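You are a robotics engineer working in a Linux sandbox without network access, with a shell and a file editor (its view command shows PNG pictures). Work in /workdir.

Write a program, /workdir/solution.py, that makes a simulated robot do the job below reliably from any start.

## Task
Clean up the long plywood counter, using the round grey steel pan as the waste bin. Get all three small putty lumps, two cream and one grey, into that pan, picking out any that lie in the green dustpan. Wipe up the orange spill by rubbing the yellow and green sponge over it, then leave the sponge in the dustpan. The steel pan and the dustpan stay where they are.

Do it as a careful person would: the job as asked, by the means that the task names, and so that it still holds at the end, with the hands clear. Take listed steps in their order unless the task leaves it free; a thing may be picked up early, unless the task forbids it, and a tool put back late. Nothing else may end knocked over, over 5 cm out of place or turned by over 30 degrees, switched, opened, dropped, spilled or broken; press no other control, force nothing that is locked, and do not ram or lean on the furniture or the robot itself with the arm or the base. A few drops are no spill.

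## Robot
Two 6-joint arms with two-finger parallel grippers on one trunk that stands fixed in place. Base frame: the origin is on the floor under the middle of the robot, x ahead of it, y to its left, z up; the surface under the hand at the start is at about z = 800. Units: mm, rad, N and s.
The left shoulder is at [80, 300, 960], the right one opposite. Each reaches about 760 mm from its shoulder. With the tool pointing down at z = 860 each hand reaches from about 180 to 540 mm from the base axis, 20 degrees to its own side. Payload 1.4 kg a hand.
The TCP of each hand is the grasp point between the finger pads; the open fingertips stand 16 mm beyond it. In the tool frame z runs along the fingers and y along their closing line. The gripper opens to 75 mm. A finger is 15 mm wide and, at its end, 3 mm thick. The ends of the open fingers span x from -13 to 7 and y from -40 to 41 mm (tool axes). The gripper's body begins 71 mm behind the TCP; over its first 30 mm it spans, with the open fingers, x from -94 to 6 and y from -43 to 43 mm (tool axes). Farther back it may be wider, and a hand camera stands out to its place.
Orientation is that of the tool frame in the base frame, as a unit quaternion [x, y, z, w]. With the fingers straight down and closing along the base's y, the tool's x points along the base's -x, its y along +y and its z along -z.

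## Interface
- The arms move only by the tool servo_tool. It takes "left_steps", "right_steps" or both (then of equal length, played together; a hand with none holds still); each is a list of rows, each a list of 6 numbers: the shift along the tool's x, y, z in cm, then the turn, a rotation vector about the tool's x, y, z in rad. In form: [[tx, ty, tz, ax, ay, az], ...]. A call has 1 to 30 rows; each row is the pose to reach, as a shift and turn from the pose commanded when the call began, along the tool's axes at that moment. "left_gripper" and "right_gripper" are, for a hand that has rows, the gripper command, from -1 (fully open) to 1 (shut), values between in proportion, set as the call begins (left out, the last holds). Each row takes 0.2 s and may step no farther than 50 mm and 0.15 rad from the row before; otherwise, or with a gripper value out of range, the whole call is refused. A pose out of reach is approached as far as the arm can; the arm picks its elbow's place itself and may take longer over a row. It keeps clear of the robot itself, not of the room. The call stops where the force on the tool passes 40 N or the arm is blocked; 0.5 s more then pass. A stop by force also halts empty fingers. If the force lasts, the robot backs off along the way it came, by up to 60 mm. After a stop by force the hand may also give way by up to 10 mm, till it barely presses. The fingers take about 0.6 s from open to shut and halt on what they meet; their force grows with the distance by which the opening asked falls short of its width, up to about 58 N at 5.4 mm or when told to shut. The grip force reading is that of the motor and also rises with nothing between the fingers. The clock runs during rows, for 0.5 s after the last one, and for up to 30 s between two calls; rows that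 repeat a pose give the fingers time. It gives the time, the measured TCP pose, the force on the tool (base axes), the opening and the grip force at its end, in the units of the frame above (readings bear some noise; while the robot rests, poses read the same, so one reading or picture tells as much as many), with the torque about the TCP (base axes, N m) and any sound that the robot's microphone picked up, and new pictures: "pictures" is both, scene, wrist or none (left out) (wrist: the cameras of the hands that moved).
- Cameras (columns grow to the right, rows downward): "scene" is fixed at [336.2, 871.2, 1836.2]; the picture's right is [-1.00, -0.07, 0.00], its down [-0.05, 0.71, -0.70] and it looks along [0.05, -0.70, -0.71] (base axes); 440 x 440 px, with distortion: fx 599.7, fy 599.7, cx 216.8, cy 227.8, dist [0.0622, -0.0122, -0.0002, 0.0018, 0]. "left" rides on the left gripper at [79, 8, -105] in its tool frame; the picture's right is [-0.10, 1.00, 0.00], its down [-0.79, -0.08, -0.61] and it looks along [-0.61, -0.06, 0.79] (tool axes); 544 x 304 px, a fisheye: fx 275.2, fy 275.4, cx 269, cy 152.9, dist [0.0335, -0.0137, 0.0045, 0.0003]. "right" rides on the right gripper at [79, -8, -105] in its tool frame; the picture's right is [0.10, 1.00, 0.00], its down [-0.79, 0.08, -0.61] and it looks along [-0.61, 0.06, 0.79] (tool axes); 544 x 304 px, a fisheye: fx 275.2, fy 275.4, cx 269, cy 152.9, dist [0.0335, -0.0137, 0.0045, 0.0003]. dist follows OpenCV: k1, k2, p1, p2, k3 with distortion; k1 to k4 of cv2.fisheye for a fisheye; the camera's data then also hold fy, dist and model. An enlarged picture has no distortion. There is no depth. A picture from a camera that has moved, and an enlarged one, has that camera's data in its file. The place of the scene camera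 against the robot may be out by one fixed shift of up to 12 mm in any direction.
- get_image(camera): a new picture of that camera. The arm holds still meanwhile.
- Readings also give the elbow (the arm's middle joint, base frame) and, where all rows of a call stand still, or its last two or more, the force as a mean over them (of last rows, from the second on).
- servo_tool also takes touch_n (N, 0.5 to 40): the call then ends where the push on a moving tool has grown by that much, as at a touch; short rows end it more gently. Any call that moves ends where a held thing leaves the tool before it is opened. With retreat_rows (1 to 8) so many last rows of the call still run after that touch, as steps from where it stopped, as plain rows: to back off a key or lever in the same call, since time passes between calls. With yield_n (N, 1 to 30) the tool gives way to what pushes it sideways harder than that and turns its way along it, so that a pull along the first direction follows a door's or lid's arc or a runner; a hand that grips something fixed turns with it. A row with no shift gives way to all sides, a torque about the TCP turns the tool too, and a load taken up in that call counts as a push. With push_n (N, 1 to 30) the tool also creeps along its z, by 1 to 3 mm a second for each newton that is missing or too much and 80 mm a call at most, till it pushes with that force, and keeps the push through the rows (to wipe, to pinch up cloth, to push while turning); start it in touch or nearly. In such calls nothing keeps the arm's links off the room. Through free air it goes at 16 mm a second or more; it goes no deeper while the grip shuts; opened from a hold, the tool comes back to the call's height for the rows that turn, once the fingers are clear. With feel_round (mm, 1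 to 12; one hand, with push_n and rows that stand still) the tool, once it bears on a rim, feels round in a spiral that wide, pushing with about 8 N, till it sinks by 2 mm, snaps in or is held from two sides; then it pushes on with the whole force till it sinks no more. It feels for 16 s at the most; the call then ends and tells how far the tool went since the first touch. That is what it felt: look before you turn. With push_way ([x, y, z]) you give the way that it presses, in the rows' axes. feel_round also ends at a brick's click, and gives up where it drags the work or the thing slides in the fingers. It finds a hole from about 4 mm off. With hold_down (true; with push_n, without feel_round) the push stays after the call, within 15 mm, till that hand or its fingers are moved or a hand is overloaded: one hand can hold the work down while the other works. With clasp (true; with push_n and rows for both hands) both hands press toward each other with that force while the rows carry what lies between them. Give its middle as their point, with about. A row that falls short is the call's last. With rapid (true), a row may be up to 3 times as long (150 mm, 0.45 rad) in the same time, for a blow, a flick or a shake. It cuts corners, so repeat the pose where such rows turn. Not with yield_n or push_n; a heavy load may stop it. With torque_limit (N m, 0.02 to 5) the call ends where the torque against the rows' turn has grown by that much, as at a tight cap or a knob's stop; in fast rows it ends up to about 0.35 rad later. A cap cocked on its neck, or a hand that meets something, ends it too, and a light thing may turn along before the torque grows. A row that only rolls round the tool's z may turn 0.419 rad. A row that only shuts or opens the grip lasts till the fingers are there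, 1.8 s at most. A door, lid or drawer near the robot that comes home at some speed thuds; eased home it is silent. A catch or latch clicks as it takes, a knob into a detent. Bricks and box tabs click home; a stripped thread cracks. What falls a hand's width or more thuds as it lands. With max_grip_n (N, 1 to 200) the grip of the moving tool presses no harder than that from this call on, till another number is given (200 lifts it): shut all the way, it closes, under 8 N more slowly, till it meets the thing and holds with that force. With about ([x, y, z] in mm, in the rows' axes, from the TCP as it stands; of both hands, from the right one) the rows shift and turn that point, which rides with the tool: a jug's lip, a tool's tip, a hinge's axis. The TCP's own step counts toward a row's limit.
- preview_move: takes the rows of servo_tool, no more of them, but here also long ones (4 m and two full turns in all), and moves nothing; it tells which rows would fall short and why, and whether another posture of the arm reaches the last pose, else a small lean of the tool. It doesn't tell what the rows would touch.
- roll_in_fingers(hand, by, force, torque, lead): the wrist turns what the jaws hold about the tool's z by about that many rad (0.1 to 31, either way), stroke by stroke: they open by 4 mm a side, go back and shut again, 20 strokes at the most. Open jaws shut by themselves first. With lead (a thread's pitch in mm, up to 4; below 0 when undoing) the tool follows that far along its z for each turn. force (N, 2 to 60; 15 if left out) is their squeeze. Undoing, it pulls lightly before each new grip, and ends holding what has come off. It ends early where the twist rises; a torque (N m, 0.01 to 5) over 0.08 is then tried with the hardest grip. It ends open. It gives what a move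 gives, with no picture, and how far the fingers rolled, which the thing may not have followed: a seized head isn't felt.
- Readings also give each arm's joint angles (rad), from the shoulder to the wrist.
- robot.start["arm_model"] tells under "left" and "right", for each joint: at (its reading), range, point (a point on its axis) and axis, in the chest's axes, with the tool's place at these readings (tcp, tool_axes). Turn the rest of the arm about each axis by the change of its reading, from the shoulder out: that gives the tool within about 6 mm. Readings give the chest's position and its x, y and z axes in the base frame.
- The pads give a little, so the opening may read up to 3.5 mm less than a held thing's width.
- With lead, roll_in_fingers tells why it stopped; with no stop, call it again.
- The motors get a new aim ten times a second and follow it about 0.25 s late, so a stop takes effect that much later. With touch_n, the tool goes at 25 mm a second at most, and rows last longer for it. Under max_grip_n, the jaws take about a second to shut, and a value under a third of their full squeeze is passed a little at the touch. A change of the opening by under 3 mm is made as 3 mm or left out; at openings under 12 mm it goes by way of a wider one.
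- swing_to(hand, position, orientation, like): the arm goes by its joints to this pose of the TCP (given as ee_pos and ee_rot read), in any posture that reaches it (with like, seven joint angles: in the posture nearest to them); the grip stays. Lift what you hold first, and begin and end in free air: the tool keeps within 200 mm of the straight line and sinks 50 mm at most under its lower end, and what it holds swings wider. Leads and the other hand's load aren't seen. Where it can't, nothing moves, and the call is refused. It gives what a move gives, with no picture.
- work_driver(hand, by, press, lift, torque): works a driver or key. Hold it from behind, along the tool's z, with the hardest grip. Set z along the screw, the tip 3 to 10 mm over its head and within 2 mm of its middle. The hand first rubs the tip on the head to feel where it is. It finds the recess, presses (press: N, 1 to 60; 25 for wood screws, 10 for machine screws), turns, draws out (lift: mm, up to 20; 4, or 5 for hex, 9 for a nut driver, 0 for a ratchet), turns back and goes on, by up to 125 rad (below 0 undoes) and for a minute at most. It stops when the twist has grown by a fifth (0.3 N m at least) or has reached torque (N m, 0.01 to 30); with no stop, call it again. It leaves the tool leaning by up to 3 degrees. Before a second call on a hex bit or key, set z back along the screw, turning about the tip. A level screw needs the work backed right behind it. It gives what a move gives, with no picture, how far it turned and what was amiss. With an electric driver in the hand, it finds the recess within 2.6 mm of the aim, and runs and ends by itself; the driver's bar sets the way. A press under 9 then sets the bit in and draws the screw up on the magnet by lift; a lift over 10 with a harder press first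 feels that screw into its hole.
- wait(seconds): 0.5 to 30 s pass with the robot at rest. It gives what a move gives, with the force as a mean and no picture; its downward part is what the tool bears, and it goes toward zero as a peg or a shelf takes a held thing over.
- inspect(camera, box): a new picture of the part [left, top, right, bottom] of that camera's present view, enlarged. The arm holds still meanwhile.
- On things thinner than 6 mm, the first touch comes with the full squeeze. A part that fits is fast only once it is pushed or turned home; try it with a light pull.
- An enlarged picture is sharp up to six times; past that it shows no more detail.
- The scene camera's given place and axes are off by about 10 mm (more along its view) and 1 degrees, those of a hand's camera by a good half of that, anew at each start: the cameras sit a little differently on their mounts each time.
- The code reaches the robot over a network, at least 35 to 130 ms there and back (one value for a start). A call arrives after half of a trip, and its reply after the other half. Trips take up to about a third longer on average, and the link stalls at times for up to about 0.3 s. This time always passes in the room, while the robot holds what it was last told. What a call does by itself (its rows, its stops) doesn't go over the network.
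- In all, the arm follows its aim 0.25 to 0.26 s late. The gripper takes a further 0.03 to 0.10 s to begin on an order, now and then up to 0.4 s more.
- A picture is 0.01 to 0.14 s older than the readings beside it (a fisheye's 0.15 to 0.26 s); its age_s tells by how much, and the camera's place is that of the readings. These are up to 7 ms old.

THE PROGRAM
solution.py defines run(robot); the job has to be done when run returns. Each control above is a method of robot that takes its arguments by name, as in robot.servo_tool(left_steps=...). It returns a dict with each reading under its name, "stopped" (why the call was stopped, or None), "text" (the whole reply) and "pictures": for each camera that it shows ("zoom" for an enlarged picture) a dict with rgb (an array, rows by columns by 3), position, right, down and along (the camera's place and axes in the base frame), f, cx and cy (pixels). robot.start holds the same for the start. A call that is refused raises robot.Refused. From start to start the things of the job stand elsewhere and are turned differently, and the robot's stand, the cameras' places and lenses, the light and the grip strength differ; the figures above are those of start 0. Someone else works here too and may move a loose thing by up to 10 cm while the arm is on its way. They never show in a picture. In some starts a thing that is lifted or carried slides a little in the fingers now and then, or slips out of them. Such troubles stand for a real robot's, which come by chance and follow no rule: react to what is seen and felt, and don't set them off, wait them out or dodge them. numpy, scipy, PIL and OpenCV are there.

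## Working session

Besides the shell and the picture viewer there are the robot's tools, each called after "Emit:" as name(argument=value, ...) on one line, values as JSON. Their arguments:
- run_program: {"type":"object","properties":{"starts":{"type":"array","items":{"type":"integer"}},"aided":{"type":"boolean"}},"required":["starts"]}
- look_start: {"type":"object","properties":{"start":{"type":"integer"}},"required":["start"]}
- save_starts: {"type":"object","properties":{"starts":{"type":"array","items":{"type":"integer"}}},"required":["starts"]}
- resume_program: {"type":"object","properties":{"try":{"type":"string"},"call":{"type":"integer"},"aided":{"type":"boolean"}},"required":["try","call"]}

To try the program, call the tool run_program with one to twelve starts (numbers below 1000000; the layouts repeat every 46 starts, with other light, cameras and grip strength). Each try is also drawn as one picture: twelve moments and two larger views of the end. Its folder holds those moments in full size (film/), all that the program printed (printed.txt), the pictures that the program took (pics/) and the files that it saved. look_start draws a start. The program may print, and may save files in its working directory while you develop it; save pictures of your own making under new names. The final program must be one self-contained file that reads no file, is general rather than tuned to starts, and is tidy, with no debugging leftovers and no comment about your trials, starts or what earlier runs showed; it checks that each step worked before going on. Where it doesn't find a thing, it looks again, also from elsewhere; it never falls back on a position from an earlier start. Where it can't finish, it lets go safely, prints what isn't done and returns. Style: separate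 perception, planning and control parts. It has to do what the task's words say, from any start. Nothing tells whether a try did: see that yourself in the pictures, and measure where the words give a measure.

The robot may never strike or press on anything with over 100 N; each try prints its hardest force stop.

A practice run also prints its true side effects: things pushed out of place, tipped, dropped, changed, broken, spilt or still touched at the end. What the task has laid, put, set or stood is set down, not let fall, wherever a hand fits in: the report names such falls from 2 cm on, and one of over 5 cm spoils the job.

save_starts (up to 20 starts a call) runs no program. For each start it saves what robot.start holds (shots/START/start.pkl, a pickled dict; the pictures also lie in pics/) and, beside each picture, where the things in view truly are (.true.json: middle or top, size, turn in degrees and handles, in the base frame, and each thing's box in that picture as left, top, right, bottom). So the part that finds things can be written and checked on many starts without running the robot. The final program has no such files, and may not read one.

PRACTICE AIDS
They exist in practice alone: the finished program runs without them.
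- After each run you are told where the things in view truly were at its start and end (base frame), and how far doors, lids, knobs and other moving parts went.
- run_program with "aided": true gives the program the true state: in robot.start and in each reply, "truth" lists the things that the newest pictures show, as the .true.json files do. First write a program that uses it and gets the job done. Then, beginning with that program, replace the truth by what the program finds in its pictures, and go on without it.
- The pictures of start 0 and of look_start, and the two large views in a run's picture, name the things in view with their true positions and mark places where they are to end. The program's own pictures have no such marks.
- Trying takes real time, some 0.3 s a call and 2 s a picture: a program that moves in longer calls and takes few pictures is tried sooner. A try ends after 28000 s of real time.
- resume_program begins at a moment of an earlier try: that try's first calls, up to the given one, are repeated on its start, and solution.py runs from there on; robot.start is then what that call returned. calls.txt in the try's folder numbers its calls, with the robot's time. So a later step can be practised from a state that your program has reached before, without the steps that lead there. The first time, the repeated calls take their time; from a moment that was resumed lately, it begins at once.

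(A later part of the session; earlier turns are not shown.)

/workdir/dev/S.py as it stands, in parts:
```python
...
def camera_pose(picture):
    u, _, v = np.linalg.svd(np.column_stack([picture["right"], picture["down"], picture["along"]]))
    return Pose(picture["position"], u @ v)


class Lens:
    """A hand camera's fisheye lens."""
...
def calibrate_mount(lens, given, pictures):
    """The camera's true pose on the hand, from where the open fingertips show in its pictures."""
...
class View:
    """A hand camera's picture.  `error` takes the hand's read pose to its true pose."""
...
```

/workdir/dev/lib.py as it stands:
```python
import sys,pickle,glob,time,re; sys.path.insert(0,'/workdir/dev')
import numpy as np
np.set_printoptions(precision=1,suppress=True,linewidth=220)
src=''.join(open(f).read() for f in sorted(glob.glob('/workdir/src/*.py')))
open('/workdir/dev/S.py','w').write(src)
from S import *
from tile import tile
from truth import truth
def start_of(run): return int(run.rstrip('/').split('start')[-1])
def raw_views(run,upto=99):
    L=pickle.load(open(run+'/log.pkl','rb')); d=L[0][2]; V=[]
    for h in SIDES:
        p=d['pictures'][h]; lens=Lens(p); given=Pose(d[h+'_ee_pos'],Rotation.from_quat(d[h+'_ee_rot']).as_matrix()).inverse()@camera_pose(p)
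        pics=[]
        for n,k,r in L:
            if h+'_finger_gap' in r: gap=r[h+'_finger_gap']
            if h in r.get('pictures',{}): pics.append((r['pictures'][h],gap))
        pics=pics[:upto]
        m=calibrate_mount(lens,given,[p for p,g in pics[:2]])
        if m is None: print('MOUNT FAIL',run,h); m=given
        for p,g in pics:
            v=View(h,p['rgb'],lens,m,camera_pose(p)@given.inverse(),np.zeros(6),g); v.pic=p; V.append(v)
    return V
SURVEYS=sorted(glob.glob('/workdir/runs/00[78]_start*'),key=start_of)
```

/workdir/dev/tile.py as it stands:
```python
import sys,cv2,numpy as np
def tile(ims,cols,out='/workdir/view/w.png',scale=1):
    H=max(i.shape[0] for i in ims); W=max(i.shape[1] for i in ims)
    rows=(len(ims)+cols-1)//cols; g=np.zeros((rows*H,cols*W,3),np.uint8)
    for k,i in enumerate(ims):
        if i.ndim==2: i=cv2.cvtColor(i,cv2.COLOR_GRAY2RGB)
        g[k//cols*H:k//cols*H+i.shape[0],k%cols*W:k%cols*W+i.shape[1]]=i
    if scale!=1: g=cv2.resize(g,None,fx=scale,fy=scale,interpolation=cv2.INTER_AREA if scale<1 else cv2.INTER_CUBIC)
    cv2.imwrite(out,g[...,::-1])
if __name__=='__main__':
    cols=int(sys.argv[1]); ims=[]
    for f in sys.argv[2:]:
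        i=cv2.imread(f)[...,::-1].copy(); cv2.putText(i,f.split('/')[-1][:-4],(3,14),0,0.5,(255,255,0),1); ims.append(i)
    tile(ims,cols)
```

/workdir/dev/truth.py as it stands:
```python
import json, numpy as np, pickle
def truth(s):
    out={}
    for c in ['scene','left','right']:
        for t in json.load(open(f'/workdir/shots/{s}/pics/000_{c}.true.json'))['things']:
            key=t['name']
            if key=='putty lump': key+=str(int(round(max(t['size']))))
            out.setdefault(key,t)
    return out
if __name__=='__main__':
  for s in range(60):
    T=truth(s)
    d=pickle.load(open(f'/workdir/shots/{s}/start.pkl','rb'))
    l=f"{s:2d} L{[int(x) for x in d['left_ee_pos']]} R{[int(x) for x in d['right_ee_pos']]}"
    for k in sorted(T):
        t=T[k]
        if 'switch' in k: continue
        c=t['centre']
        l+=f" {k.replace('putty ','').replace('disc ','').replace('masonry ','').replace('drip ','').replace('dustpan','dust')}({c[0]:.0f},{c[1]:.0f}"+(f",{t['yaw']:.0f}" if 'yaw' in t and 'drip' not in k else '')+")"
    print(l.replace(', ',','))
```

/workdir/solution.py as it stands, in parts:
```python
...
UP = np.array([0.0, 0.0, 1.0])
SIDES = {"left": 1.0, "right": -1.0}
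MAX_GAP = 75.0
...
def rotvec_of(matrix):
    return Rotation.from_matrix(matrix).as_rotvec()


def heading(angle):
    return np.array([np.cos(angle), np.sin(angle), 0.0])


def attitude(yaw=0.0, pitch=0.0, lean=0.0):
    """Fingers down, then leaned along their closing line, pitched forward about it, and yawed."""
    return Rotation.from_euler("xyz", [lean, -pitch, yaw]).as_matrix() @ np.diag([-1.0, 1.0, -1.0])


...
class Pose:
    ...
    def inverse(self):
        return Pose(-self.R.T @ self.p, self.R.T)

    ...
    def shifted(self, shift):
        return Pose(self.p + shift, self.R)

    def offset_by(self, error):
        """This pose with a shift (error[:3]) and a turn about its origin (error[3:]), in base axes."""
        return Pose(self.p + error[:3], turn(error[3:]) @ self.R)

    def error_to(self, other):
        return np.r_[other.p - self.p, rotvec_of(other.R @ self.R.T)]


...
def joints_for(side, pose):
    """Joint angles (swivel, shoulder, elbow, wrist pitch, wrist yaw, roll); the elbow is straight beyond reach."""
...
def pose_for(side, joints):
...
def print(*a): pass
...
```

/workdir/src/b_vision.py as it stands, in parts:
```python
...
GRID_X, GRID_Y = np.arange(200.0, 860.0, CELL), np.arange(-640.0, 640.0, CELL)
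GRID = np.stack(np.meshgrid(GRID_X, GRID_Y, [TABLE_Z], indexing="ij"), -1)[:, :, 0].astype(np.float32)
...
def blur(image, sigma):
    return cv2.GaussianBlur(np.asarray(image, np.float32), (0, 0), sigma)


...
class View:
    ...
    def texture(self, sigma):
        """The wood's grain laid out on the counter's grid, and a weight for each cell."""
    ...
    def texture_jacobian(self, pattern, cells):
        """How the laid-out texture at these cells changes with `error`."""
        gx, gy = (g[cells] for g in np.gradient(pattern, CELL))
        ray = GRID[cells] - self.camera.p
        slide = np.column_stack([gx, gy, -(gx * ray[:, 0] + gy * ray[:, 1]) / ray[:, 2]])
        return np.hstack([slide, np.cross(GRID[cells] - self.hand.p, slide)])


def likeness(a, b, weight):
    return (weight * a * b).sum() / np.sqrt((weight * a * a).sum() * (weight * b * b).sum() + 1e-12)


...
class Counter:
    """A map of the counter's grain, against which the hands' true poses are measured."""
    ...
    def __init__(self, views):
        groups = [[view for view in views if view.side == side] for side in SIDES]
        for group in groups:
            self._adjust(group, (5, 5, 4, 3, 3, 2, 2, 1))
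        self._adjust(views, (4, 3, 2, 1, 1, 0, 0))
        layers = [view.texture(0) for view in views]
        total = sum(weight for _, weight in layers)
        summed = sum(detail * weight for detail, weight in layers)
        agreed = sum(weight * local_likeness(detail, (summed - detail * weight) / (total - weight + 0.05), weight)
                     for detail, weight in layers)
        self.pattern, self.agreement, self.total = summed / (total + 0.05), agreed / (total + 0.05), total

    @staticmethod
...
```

View /workdir/view/w.png

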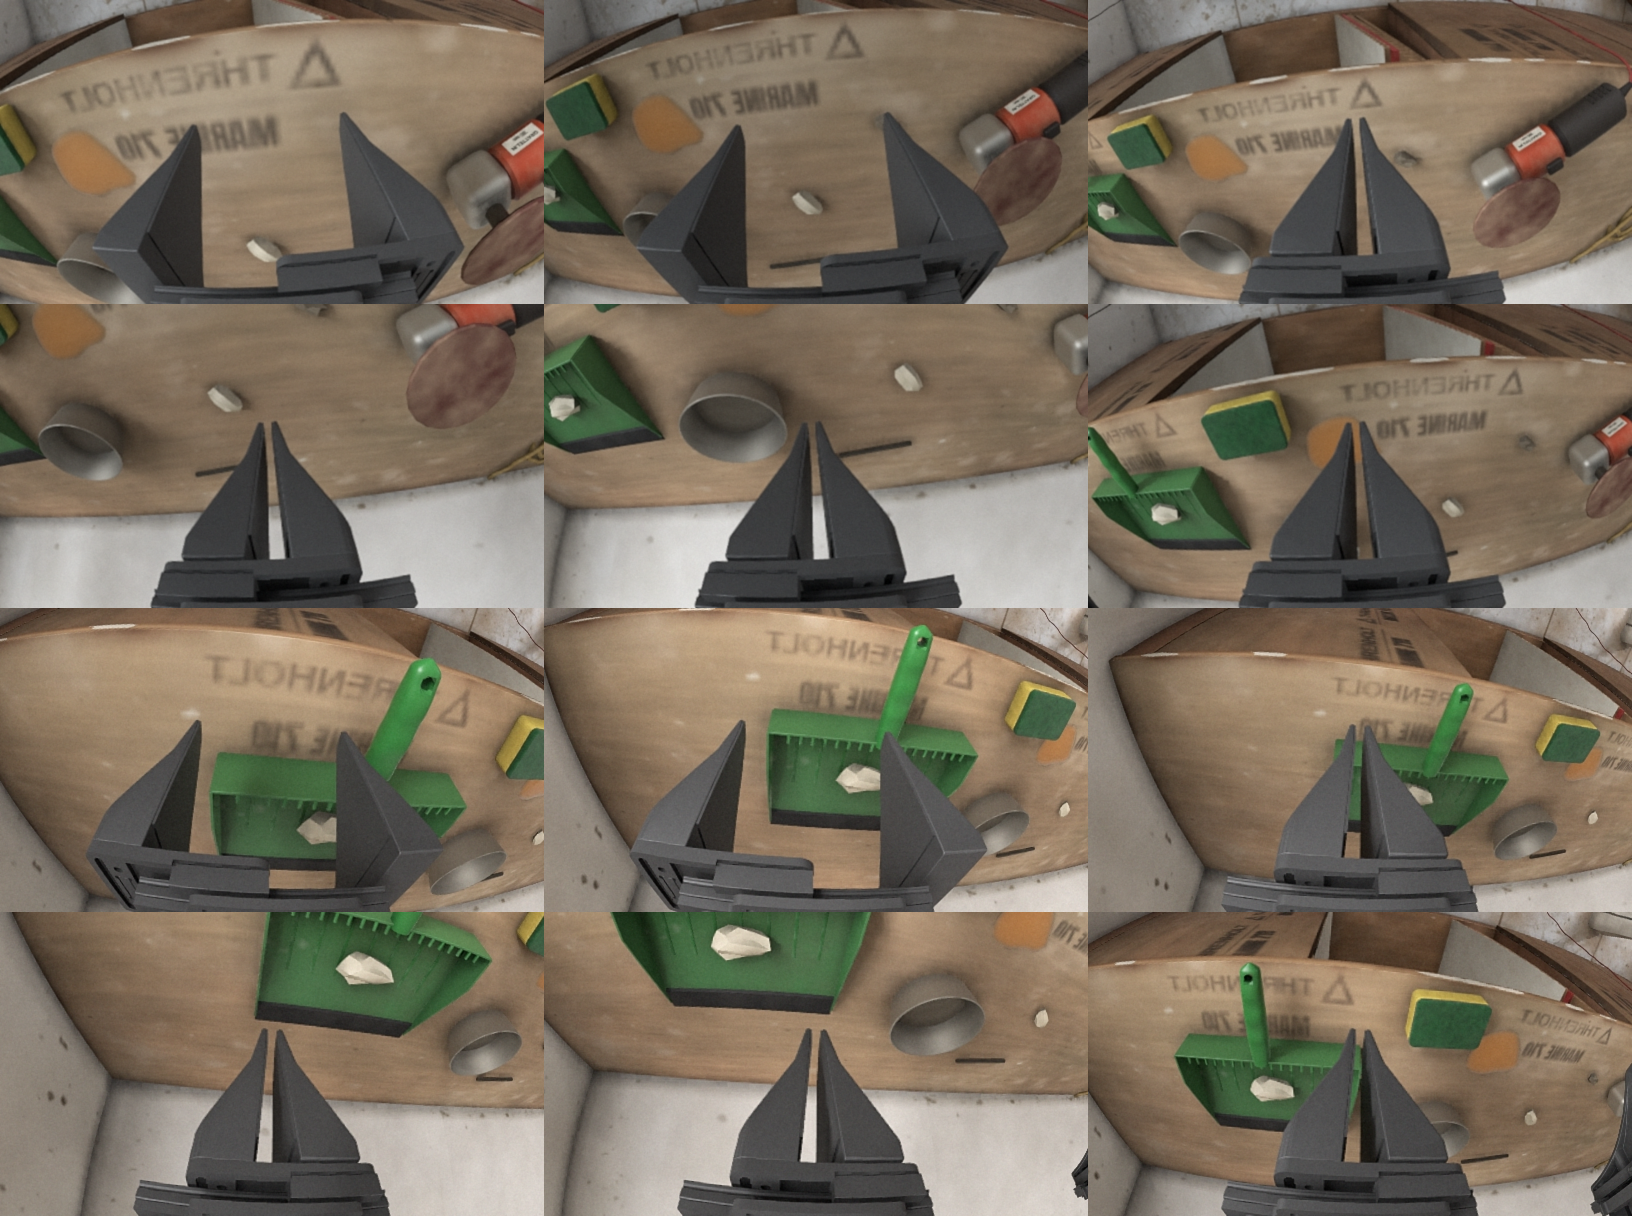

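```bash
cd /workdir; python3 - <<'E'
s=open('src/b_vision.py').read()
s=s.replace('''        self.pattern, self.agreement, self.total = summed / (total + 0.05), agreed / (total + 0.05), total
''','''        self.pattern, agreement = summed / (total + 0.05), agreed / (total + 0.05)
        rows = (agreement * total).sum(1) / (total.sum(1) + 5)
        self.edge = min(GRID_X[np.argmax(rows > 0.5)], 360.0)
        self.known = np.clip(2 * total, 0, 1) * (agreement > 0.3) * (GRID[..., 0] > self.edge + 6)

    def locate(self, view):
        """Correct the view's error so that its grain matches the map; if it will not, keep the error as it was."""
        guess = view.error.copy()
        prior = np.diag([1 / 5.0 ** 2] * 3 + [1 / 0.02 ** 2] * 3)
        for sigma in (5, 4, 3, 2, 2, 1, 1, 0, 0):
            detail, weight = view.texture(sigma)
            pattern = blur(self.pattern, sigma) if sigma else self.pattern
            weight = weight * self.known
            cells = weight > 0.02
            miss = (detail - pattern)[cells]
            jacobian = view.texture_jacobian(pattern, cells)
            weighted = jacobian.T * (weight[cells] / (1 + (miss * (1 + sigma / 2) / 0.02) ** 2) / self.GRAIN_NOISE ** 2)
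            view.error += np.linalg.solve(weighted @ jacobian + prior, weighted @ miss - prior @ (view.error - guess))
        view.match = likeness(detail, pattern, weight) if cells.sum() > 2000 else 0.0
        if view.match < 0.5:
            view.error = guess
''')
open('src/b_vision.py','w').write(s)
E
cat > dev/t_loc.py <<'E'
from lib import *
for run in SURVEYS:
    s=start_of(run); V=raw_views(run,6); W=[v for i,v in enumerate(V) if i%6]; C=Counter(W)
    pickle.dump((W,C),open(f'dev/ba{s}.pkl','wb'))
    out=[]
    for i in (0,6):
        v=V[i]; v.error=V[i+1].error.copy(); t=time.time(); C.locate(v); t=time.time()-t
        e=v.error.copy(); m=v.match
        v.error=V[i+1].error+np.r_[5,-5,4,0.02,-0.02,0.02]; C.locate(v)
        out.append(f'{m:.2f} {e[:3]} {np.degrees(e[3:])} d {(v.error-e)[:3]} {np.degrees((v.error-e)[3:])}')
    print(s,'edge',C.edge,truth(s)['dustpan']['centre'][0]-462+295,f'{t:.2f}s',*out,sep=' | ')
E
python3 dev/t_loc.py
```

```text
0 | edge | 356.0 | 345.0 | 0.19s | 0.95 [ 0.1 -0.7  1.4] [-1.6 -1.3  0.7] d [-0.  -0.1  0. ] [0. 0. 0.] | 0.93 [-0.1  1.5  1. ] [ 1.5 -4.7  2.2] d [-0.  -0.1 -0. ] [ 0. -0.  0.]
1 | edge | 282.0 | 295.0 | 0.20s | 0.95 [-0.2  1.2  2.8] [-1.3  6.  -0.4] d [-0. -0.  0.] [ 0. -0.  0.] | 0.95 [ 0.4 -0.3  2.9] [-4.1  0.5 -0.4] d [-0.  -0.1  0. ] [ 0. -0.  0.]
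5 | edge | 356.0 | 345.0 | 0.19s | 0.95 [-0.8 -0.9  1.7] [ 2.   0.9 -0.2] d [-0. -0.  0.] [ 0. -0.  0.] | 0.93 [-0.3  0.9  2.2] [ 0.7 -3.8  1.6] d [-0.1 -0.1 -0.1] [ 0.  -0.1  0. ]
7 | edge | 290.0 | 295.0 | 0.19s | 0.95 [-0.7 -1.1  1. ] [ 2.4 -2.7  0.2] d [-0.  -0.1  0.1] [0. 0. 0.] | 0.88 [2.  6.  3.2] [2.3 0.5 1.5] d [ 0.3 -0.4 -0.4] [ 0.1 -0.1  0.1]
12 | edge | 356.0 | 345.0 | 0.20s | 0.96 [-0.  -0.8  2.2] [-0.4 -0.7  1.4] d [-0.  -0.1  0. ] [ 0. -0.  0.] | 0.92 [-0.5  0.4  1.8] [ 0.8 -0.8 -0.2] d [-0.2 -0.2 -0.1] [ 0.1 -0.1  0.1]
13 | edge | 352.0 | 345.0 | 0.18s | 0.97 [1.4 0.7 3.8] [-3.8  1.7  3.2] d [-0.  -0.1  0. ] [ 0. -0.  0.] | 0.94 [-0.2  2.2  3.7] [-2.4  1.2  1.8] d [-0.1 -0.1 -0. ] [ 0.  -0.1  0. ]
14 | edge | 292.0 | 295.0 | 0.18s | 0.96 [0.  0.3 3.6] [ 0.1  1.7 -5.2] d [-0. -0.  0.] [ 0. -0.  0.] | 0.93 [0.2 0.3 1.5] [-0.2 -1.1 -1.9] d [-0.2 -0.2 -0. ] [ 0.1 -0.1  0. ]
15 | edge | 292.0 | 295.0 | 0.17s | 0.95 [-1.1 -1.2  1.9] [-1.1  1.1  0.6] d [-0.  -0.1  0. ] [ 0. -0.  0.] | 0.84 [0.9 7.1 4. ] [ 1.4  0.8 -3.6] d [ 0.4 -0.7 -0.7] [ 0.2 -0.1  0.2]
18 | edge | 262.0 | 245.0 | 0.19s | 0.95 [ 1.2 -0.3  1.7] [-0.9  0.7  1.6] d [-0.  -0.1  0.1] [ 0. -0.  0.] | 0.77 [-0.3  0.5  0.6] [-3.5 -3.  -1.4] d [ 0.  -0.7 -0.1] [ 0.1 -0.   0.1]
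20 | edge | 260.0 | 245.0 | 0.18s | 0.93 [ 0.6 -1.6  1.3] [ 1.5 -2.2 -3.1] d [-0.  -0.1  0. ] [ 0. -0.  0.] | 0.88 [-0.3 -0.4  1.8] [ 2.5 -0.3 -2.4] d [-0.  -0.2 -0. ] [ 0. -0.  0.]
28 | edge | 262.0 | 246.0 | 0.18s | 0.91 [-0.6 -0.8  2.8] [-0.3 -0.6  1.3] d [-0.  -0.2  0. ] [ 0. -0.  0.] | 0.89 [ 0.4 -0.5  2.8] [ 0.9  2.7 -3.8] d [-0.1 -0.5 -0. ] [ 0.1 -0.1  0.1]
29 | edge | 294.0 | 295.0 | 0.19s | 0.95 [-0.1 -0.6  3.5] [-3.1 -0.5 -0.5] d [-0. -0.  0.] [ 0. -0.  0.] | 0.96 [-0.2  0.4  3. ] [ 3.   1.2 -0. ] d [-0.1 -0.1 -0. ] [ 0.  -0.1  0. ]
34 | edge | 356.0 | 345.0 | 0.18s | 0.95 [-0.5 -1.3  1.6] [ 1.6 -2.1 -1.3] d [-0.  -0.1  0. ] [ 0. -0.  0.] | 0.95 [-0.3  0.3  2.9] [ 1.  -0.8 -0.1] d [-0.1 -0.1 -0.1] [ 0.  -0.1  0. ]
43 | edge | 354.0 | 345.0 | 0.19s | 0.95 [-0.2  0.2  2.7] [-1.8 -1.  -1.2] d [-0. -0.  0.] [ 0. -0.  0.] | 0.95 [-0.1  0.6  3.6] [-0.2 -0.  -0.4] d [-0.  -0.1 -0. ] [ 0. -0.  0.]
```

```bash
cd /workdir; cat > src/e_control.py <<'E'


# =====================================================================================
# Control: one arm with its gripper and camera
# =====================================================================================

def eased(length, angle, step):
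    """Shares of a way, row by row, that start and end softly."""
    count = int(np.ceil(np.pi / 2 * max(length / step, angle / 0.11, 1)))
    return (1 - np.cos(np.pi * np.arange(1, count + 1) / count)) / 2


class Hand:
    """Poses are true ones; `read` is what the motors tell and `aim` what they were last told."""

    def __init__(self, robot, side):
        self.robot, self.side, self.reading = robot, side, robot.start
        self.aim, self.error = self.read, np.zeros(6)
        picture = robot.start["pictures"][side]
        self.lens = Lens(picture)
        self.mount = self.given_mount = self.read.inverse() @ camera_pose(picture)

    @property
    def read(self):
        return Pose(self.reading[f"{self.side}_ee_pos"], Rotation.from_quat(self.reading[f"{self.side}_ee_rot"]).as_matrix())

    @property
    def pose(self):
        return self.read.offset_by(self.error)

    @property
    def gap(self):
        return self.reading[f"{self.side}_finger_gap"]

    def _play(self, aims, gap=None, **options):
        if gap is not None:
            options[f"{self.side}_gripper"] = float(np.clip(1 - 2 * gap / MAX_GAP, -1, 1))
        for first in range(0, len(aims), 30):
            steps = [self.aim.inverse() @ aim for aim in aims[first:first + 30]]
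            options[f"{self.side}_steps"] = [np.r_[step.p / 10, rotvec_of(step.R)].tolist() for step in steps]
            self.reading = self.robot.servo_tool(**options)
            self.aim = self.aim @ steps[-1]
            if self.reading["stopped"]:
                self.aim = self.read
                return False
        return True

    def glide(self, goal, step=30.0, **options):
        way = self.aim.error_to(goal.offset_by(-self.error))
        shares = eased(np.linalg.norm(way[:3]), np.linalg.norm(way[3:]), step)
        return self._play([self.aim.offset_by(way * share) for share in shares], **options)

    def nudge(self, way, step=15.0, **options):
        shares = eased(np.linalg.norm(way[:3]), np.linalg.norm(way[3:]), step)
        return self._play([self.aim.offset_by(way * share) for share in shares], **options)

    def travel(self, goal, step=35.0, **options):
        goal = goal.offset_by(-self.error)
        way = self.aim.error_to(goal)
        start, end = joints_for(self.side, self.aim), joints_for(self.side, goal)
        shares = eased(np.linalg.norm(way[:3]), np.linalg.norm(way[3:]), step)
        return self._play([pose_for(self.side, start + (end - start) * share) for share in shares], **options)

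    def settle(self, goal, tolerance=1.5, tries=4):
        for _ in range(tries):
            miss = self.pose.error_to(goal)
            if np.linalg.norm(miss[:3]) < tolerance:
                break
            self.nudge(miss)

    def grip(self, gap, **options):
        return self._play([self.aim], gap, **options)

    def picture(self):
        self.reading = self.robot.wait(seconds=0.5)
        return self.robot.get_image(camera=self.side)["pictures"][self.side]

    def view(self, picture=None, load=()):
        picture = picture or self.picture()
        read = camera_pose(picture) @ self.given_mount.inverse()
        return View(self.side, picture["rgb"], self.lens, self.mount, read, self.error, self.gap, load)
E
cat > dev/logtail.py <<'E'

import pickle as _pickle
np.set_printoptions(precision=1,suppress=True,linewidth=200)
class _Logged:
    def __init__(s,r): s.r=r; s.start=r.start; s.Refused=r.Refused; s.log=[('start',{},r.start)]
    def __getattr__(s,name):
        f=getattr(s.r,name)
        def g(**k):
            r=f(**k); s.log.append((name,k,r)); return r
        return g
_run=run
def run(robot):
    r=_Logged(robot)
    try: _run(r)
    finally: _pickle.dump(r.log,open('log.pkl','wb'))
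E
cat > dev/e5.py <<'E'

def run(robot):
    d=np.radians
    H={s:Hand(robot,s) for s in SIDES}; V=[]
    T={t['name']:t for t in robot.start['truth']}
    for s,h in H.items():
        h.glide(h.pose.shifted(UP*90)); p=h.picture()
        h.mount=calibrate_mount(h.lens,h.given_mount,[robot.start['pictures'][s],p]) or h.mount
        V.append(h.view(p))
        for x,y,pitch in ((300,330,0),(460,330,10),(460,150,12),(300,130,0)):
            h.travel(Pose([x,y*SIDES[s],990],attitude(0,d(pitch))),gap=4); V.append(h.view())
        h.travel(Pose([300,330*SIDES[s],990],attitude()))
    C=Counter(V)
    for v in V: H[v.side].error=v.error.copy()
    def look(h):
        v=h.view(); C.locate(v); h.error=v.error.copy(); print('look',f'{v.match:.2f}',v.error[:3],np.degrees(v.error[3:]))
    def say(tag,h,g=None):
        r=h.reading; s=h.side
        print(f"{tag} t{r['t']:.0f} pos {h.pose.p}",'' if g is None else f"miss {h.pose.error_to(g)[:3]} {np.degrees(h.pose.error_to(g)[3:])}",f"aim-read {h.aim.p-h.read.p} F {r[s+'_contact_force']} gap {h.gap} gf {r[s+'_gripper_force']}",r['stopped'] or '',[x for x in r if 'reach' in x] or '')
    h=H['right']; L=H['left']
    sp=T['sponge']; c=np.array(sp['corners']); e1,e2=c[1]-c[0],c[2]-c[1]; e=e1 if np.linalg.norm(e1[:2])>np.linalg.norm(e2[:2]) else e2
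    yaw=(np.arctan2(e[1],e[0])-0.6+np.pi/2)%np.pi-np.pi/2+0.6
    R=attitude(yaw,d(20)); g=Pose([*sp['centre'][:2],800+12+16],R)
    L.travel(Pose([380,260,960],attitude(d(-40),d(10))))
    h.travel(g.shifted(UP*70),gap=75); say('hover',h,g.shifted(UP*70)); look(h)
    h.glide(g.shifted(UP*32)); say('near',h,g.shifted(UP*32))
    for i in range(3): h.settle(g.shifted(UP*32),tries=1); say(' settle',h,g.shifted(UP*32))
    look(h)
    h.nudge(h.pose.error_to(g)); say('down',h,g); h.settle(g,tries=2); say(' settle',h,g)
    h.grip(0,max_grip_n=15); say('grip',h); robot.get_image(camera='right')
    h.glide(g.shifted(UP*40)); say('lift',h); robot.get_image(camera='right')
    offx=T['dustpan']['centre'][0]-462; offy=T['dustpan']['centre'][1]+270
    R=attitude(d(45),d(20)); out=heading(d(45)); side=heading(d(135)); S=np.array([390+offx,60+offy,828.])
    g=Pose(S-side*70,R)
    h.travel(g.shifted(UP*30)); say('over',h,g.shifted(UP*30)); h.settle(g.shifted(UP*20)); say('over',h,g.shifted(UP*20)); robot.get_image(camera='left')
    h.nudge(h.pose.error_to(g)); say('down',h,g)
    for depth in (2,5,5,5):
        h.nudge(np.r_[0,0,-depth,0,0,0]); say(f'press',h,g)
        h.nudge(np.r_[side*140,0,0,0],step=20); say('  fwd',h); robot.get_image(camera='left')
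        h.nudge(np.r_[-side*140,0,0,0],step=20); say('  back',h); robot.get_image(camera='left')
    h.glide(g.shifted(UP*60)); say('up',h); robot.get_image(camera='left'); robot.get_image(camera='right')
    p=h.read.shifted(UP*10)
    r=robot.swing_to(hand='right',position=p.p.tolist(),orientation=Rotation.from_matrix(p.R).as_quat().tolist()); print(r['text'][:600])
E
cat src/*.py dev/e5.py dev/logtail.py > solution.py
```

```text
(no output)
```

Emit:
run_program(starts=[0], aided=true)

```text
start 0: the program ran to its end; ended at 99 s after 76 calls; force stops 0; side effects: sponge is still touched; picture: runs/009_start0/film.png
truly, at the start (base frame, mm): putty lump middle [550.0, -270.0, 818.0], turned -90.0 degrees; drip pan middle [617.0, 20.0, 825.0], turned 158.0 degrees; putty lump middle [484.0, 295.0, 810.0], turned 60.0 degrees; putty lump middle [394.0, 182.0, 807.0], turned -145.0 degrees; sponge middle [397.0, -42.0, 816.0]; dustpan middle [512.0, -270.0, 832.0], turned 0.0 degrees; disc sander switch middle [476.0, 530.0, 871.0], slid to -0.0 (shut 0.0, open 12.0); disc sander middle [473.0, 536.0, 856.0], turned -58.0 degrees; masonry bit middle [770.0, 199.0, 805.0], turned -82.0 degrees
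truly, at the end (base frame, mm): putty lump middle [550.0, -270.0, 818.0], turned -90.0 degrees; drip pan middle [617.0, 20.0, 825.0], turned 158.0 degrees; putty lump middle [484.0, 295.0, 810.0], turned 60.0 degrees; putty lump middle [394.0, 182.0, 807.0], turned -145.0 degrees; sponge middle [486.0, 13.0, 878.0]; dustpan middle [512.0, -270.0, 832.0], turned 0.0 degrees; disc sander switch middle [476.0, 530.0, 871.0], slid to -0.0 (shut 0.0, open 12.0); disc sander middle [473.0, 536.0, 856.0], turned -58.0 degrees; masonry bit middle [770.0, 199.0, 805.0], turned -82.0 degrees
truly, parts that move: disc sander switch slides from 0 (shut) to 12 (open) mm: -0 at the start, -0 to -0 on the way, -0 at the end
3.1 1.1 6.3] F [5.0, 3.5, -1.8] gap 34.2 gf 9.6  
over t63 pos [489.7  12.3 864.9] miss [-0.2 -1.8 -6.9] [-0.4  0.7  0.4] aim-read [-0.2 -1.8 -6.9] F [-3.2, -2.6, -0.6] gap 34.2 gf 9.3  
over t67 pos [490.2  10.3 843.6] miss [-0.7  0.2  4.4] [-0.1 -0.2  0.1] aim-read [0.2 0.  4.7] F [7.3, 4.7, -0.2] gap 34.2 gf 9.1  
down t68 pos [488.9  11.3 832.7] miss [ 0.6 -0.8 -4.7] [-0.3  0.1  0. ] aim-read [ 0.9 -0.8 -0. ] F [1.1, 0.5, 0.2] gap 34.2 gf 9.8  
press t70 pos [489.   11.6 832.6] miss [ 0.5 -1.1 -4.6] [-0.3  0.1  0. ] aim-read [ 0.8 -1.1 -1.9] F [2.7, 1.5, 2.7] gap 34.2 gf 9.2  
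  fwd t72 pos [393.3 108.1 834.1]  aim-read [-2.5  1.4 -3.4] F [-6.6, -9.0, -1.2] gap 34.2 gf 9.8  
  back t75 pos [487.9  12.  834. ]  aim-read [ 1.9 -1.5 -3.3] F [-7.9, -4.6, -0.2] gap 34.2 gf 9.1  
press t76 pos [489.   11.6 831.3] miss [ 0.5 -1.1 -3.3] [-0.2  0.4  0.6] aim-read [ 0.8 -1.1 -5.6] F [-4.6, -2.7, 0.0] gap 34.2 gf 9.8  
  fwd t79 pos [395.4 108.  831.4]  aim-read [-4.6  1.5 -5.7] F [1.0, -1.1, 1.7] gap 34.2 gf 9.8  
  back t82 pos [488.   14.8 830.8]  aim-read [ 1.8 -4.3 -5.1] F [-6.4, -3.2, -0.2] gap 34.2 gf 9.3  
press t83 pos [488.7  14.5 830.3] miss [ 0.8 -4.  -2.3] [-0.8  0.6  0.1] aim-read [ 1.1 -4.  -9.6] F [-2.1, 0.0, 1.6] gap 34.2 gf 9.4  
  fwd t86 pos [399.8 107.3 829.4]  aim-read [-9.   2.2 -8.7] F [-2.0, -6.1, 1.7] gap 34.2 gf 9.5  
  back t89 pos [487.8  17.5 829. ]  aim-read [ 2.  -7.  -8.3] F [-2.4, 0.0, 1.5] gap 34.2 gf 9.4  
press t90 pos [487.9  17.5 828.5] miss [ 1.6 -7.  -0.5] [-1.3  0.7 -0.1] aim-read [  1.9  -7.  -12.8] F [-2.5, 0.6, 2.5] gap 34.2 gf 9.9  
  fwd t93 pos [403.2 108.2 827.8]  aim-read [-12.6   1.5 -12.1] F [-2.3, -5.8, 1.9] gap 34.2 gf 9.5  
  back t96 pos [488.1  22.4 827. ]  aim-read [  1.9 -12.1 -11.3] F [-2.6, 1.0, 0.9] gap 34.2 gf 9.6  
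up t98 pos [483.   10.2 874.6]  aim-read [ 6.5  0.3 14.2] F [-6.3, -3.9, -1.7] gap 34.2 gf 9.2  
t: 99.3
left_ee_pos: [379.0, 262.8, 960.1]
left_ee_rot: [0.345, 0.935, -0.021, 0.076]
left_contact_force: [-2.0, 0.1, -0.4]
left_moment: [0.0, 0.0, 0.04]
left_finger_gap: 4.5
left_gripper_force: 0.1
left_joint angles: [0.15, 0.201, 0.0, 1.665, 1.134, 1.499, -0.55]
left_elbow: [132.0, 289.1, 1219.0]
right_ee_pos: [483.0, -0.3, 873.7]
right_ee_rot: [-0.362, 0.926, 0.044, 0.099]
right_contact_force: [7.4, 5.1, -0.1]
right_moment: [-0.04, 0.09, 0.0]
right_finger_gap: 34.2
right_gripper_force: 9.4
right_joint angles: [0.614, 1.18, 0.0, 0.4, 1.346, 1.532, -0.126]
right_elbow: [276.1, -148.1, 1061.0]
```

```bash
cd /workdir; head -20 runs/009_start0/printed.txt; ls runs/009_start0/pics/*.png | tail -16; python3 dev/tile.py 3 $(ls runs/009_start0/pics/*.png | tail -15)
```

```text
hover t48 pos [395.1 -44.7 899.7] miss [ 1.9  2.7 -1.7] [ 0.  -0.6 -0.1] aim-read [ 1.9  2.7 -1.7] F [-5.1, -4.8, -0.1] gap 75.0 gf 0.1  
look 0.93 [-3.7  9.   4.8] [ 3.1 -2.8  2.1]
near t51 pos [399.7 -41.7 865.9] miss [-2.7 -0.3 -5.9] [-0.7 -0.  -0.2] aim-read [-2.7 -0.3 -5.9] F [0.4, 0.3, 1.9] gap 75.0 gf 0.0  
 settle t52 pos [397.3 -42.7 859.9] miss [-0.3  0.7  0.1] [-0.1  0.1  0.1] aim-read [-3.1  0.5 -5.8] F [0.0, -0.9, 2.3] gap 75.0 gf 0.2  
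 settle t52 pos [397.3 -42.7 859.9] miss [-0.3  0.7  0.1] [-0.1  0.1  0.1] aim-read [-3.1  0.5 -5.8] F [0.0, -0.9, 2.3] gap 75.0 gf 0.2  
 settle t52 pos [397.3 -42.7 859.9] miss [-0.3  0.7  0.1] [-0.1  0.1  0.1] aim-read [-3.1  0.5 -5.8] F [0.0, -0.9, 2.3] gap 75.0 gf 0.2  
look 0.93 [-3.6  8.7  5.8] [ 3.  -2.6  2.1]
down t55 pos [396.7 -41.5 827.6] miss [ 0.3 -0.5  0.4] [-0.  -0.1  0.2] aim-read [-2.3 -0.5 -5.5] F [0.9, -0.7, 1.9] gap 75.0 gf 0.2  
 settle t55 pos [396.7 -41.5 827.6] miss [ 0.3 -0.5  0.4] [-0.  -0.1  0.2] aim-read [-2.3 -0.5 -5.5] F [0.9, -0.7, 1.9] gap 75.0 gf 0.2  
grip t59 pos [395.8 -41.3 825.7]  aim-read [-1.4 -0.7 -3.6] F [-5.0, -3.8, 1.5] gap 38.4 gf 9.3  
lift t60 pos [393.9 -43.1 861.7]  aim-read [3.1 1.1 6.3] F [5.0, 3.5, -1.8] gap 34.2 gf 9.6  
over t63 pos [489.7  12.3 864.9] miss [-0.2 -1.8 -6.9] [-0.4  0.7  0.4] aim-read [-0.2 -1.8 -6.9] F [-3.2, -2.6, -0.6] gap 34.2 gf 9.3  
over t67 pos [490.2  10.3 843.6] miss [-0.7  0.2  4.4] [-0.1 -0.2  0.1] aim-read [0.2 0.  4.7] F [7.3, 4.7, -0.2] gap 34.2 gf 9.1  
down t68 pos [488.9  11.3 832.7] miss [ 0.6 -0.8 -4.7] [-0.3  0.1  0. ] aim-read [ 0.9 -0.8 -0. ] F [1.1, 0.5, 0.2] gap 34.2 gf 9.8  
press t70 pos [489.   11.6 832.6] miss [ 0.5 -1.1 -4.6] [-0.3  0.1  0. ] aim-read [ 0.8 -1.1 -1.9] F [2.7, 1.5, 2.7] gap 34.2 gf 9.2  
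  fwd t72 pos [393.3 108.1 834.1]  aim-read [-2.5  1.4 -3.4] F [-6.6, -9.0, -1.2] gap 34.2 gf 9.8  
  back t75 pos [487.9  12.  834. ]  aim-read [ 1.9 -1.5 -3.3] F [-7.9, -4.6, -0.2] gap 34.2 gf 9.1  
press t76 pos [489.   11.6 831.3] miss [ 0.5 -1.1 -3.3] [-0.2  0.4  0.6] aim-read [ 0.8 -1.1 -5.6] F [-4.6, -2.7, 0.0] gap 34.2 gf 9.8  
  fwd t79 pos [395.4 108.  831.4]  aim-read [-4.6  1.5 -5.7] F [1.0, -1.1, 1.7] gap 34.2 gf 9.8  
  back t82 pos [488.   14.8 830.8]  aim-read [ 1.8 -4.3 -5.1] F [-6.4, -3.2, -0.2] gap 34.2 gf 9.3  
runs/009_start0/pics/036_right.png
runs/009_start0/pics/043_right.png
runs/009_start0/pics/048_right.png
runs/009_start0/pics/052_right.png
runs/009_start0/pics/054_right.png
runs/009_start0/pics/061_left.png
runs/009_start0/pics/066_left.png
runs/009_start0/pics/069_left.png
runs/009_start0/pics/072_left.png
runs/009_start0/pics/075_left.png
runs/009_start0/pics/078_left.png
runs/009_start0/pics/081_left.png
runs/009_start0/pics/084_left.png
runs/009_start0/pics/087_left.png
runs/009_start0/pics/089_left.png
runs/009_start0/pics/090_right.png
```

View /workdir/view/w.png

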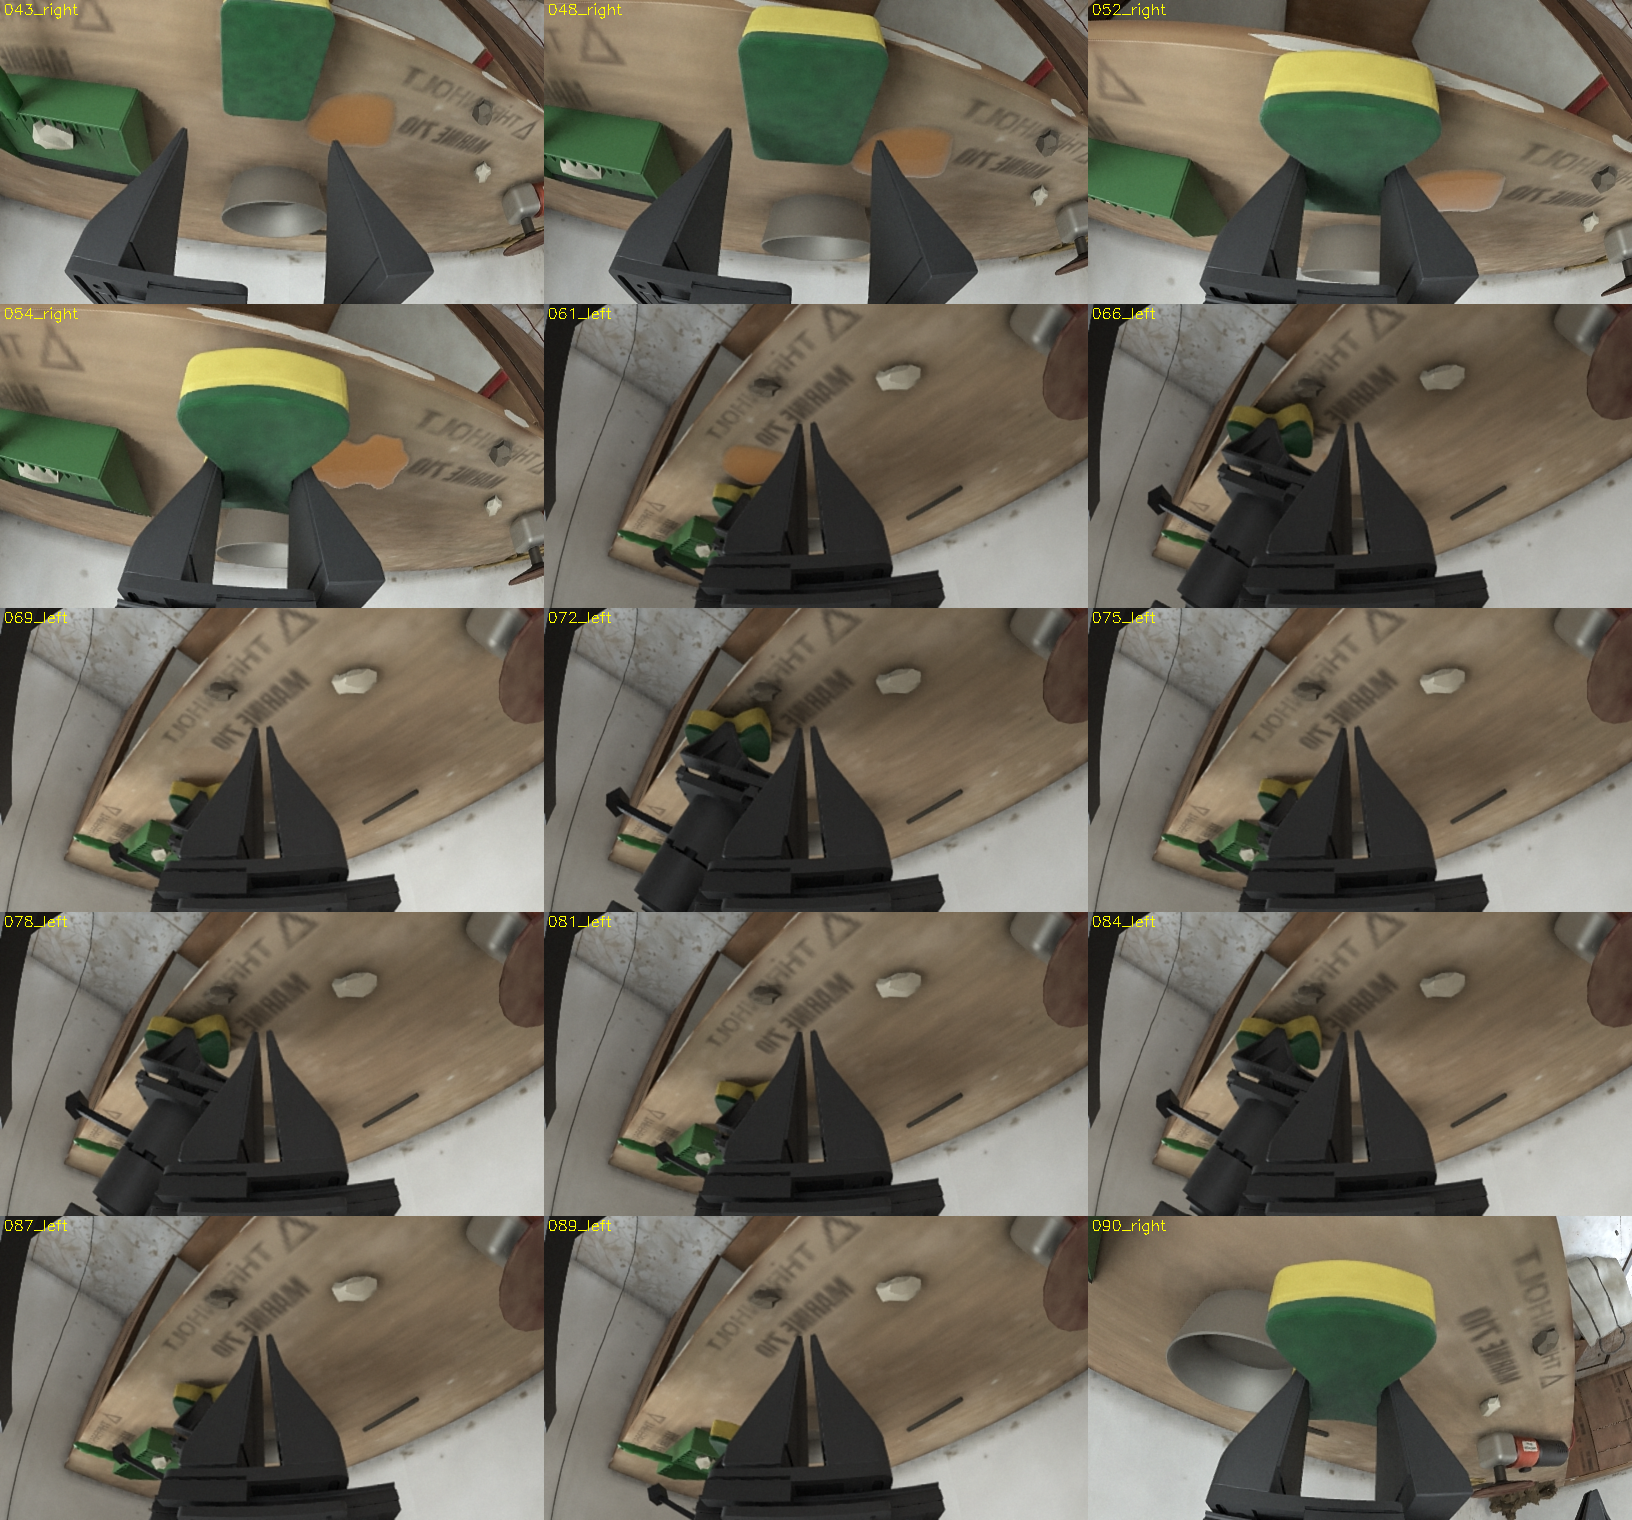

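```bash
cd /workdir; python3 - <<'E'
import cv2,sys; sys.path.insert(0,'dev')
from tile import tile
ims=[]
for f,b in (('052_right',(290,120,450,240)),('054_right',(280,100,440,220)),('061_left',(140,100,300,220)),('069_left',(140,100,300,220)),('089_left',(140,100,300,220)),('090_right',(370,80,530,200))):
    i=cv2.imread(f'runs/009_start0/pics/{f}.png')[...,::-1]; ims.append(cv2.resize(i[b[1]:b[3],b[0]:b[2]],None,fx=3,fy=3,interpolation=cv2.INTER_CUBIC))
tile(ims,3)
E
cat runs/009_start0/calls.txt | tail -45 | cut -c1-150
```

```text
32 38.3 s servo_tool
33 45.1 s servo_tool
34 48.5 s servo_tool
35 49.7 s wait
36 49.8 s get_image
37 51.2 s servo_tool
38 52.3 s servo_tool
39 53.4 s wait
40 53.5 s get_image
41 55.2 s servo_tool
42 58.9 s servo_tool
43 59.0 s get_image
44 60.3 s servo_tool
45 60.4 s get_image
46 63.0 s servo_tool
47 64.0 s servo_tool
48 65.1 s servo_tool
49 66.1 s servo_tool
50 67.2 s servo_tool
51 67.4 s get_image
52 68.4 s servo_tool
53 69.5 s servo_tool
54 72.3 s servo_tool
55 72.5 s get_image
56 75.3 s servo_tool
57 75.4 s get_image
58 76.5 s servo_tool
59 79.3 s servo_tool
60 79.4 s get_image
61 82.2 s servo_tool
62 82.4 s get_image
63 83.4 s servo_tool
64 86.3 s servo_tool
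65 86.4 s get_image
66 89.3 s servo_tool
67 89.4 s get_image
68 90.4 s servo_tool
69 93.3 s servo_tool
70 93.4 s get_image
71 96.2 s servo_tool
72 96.5 s get_image
73 98.2 s servo_tool
74 98.3 s get_image
75 98.4 s get_image
76 99.3 s swing_to
```

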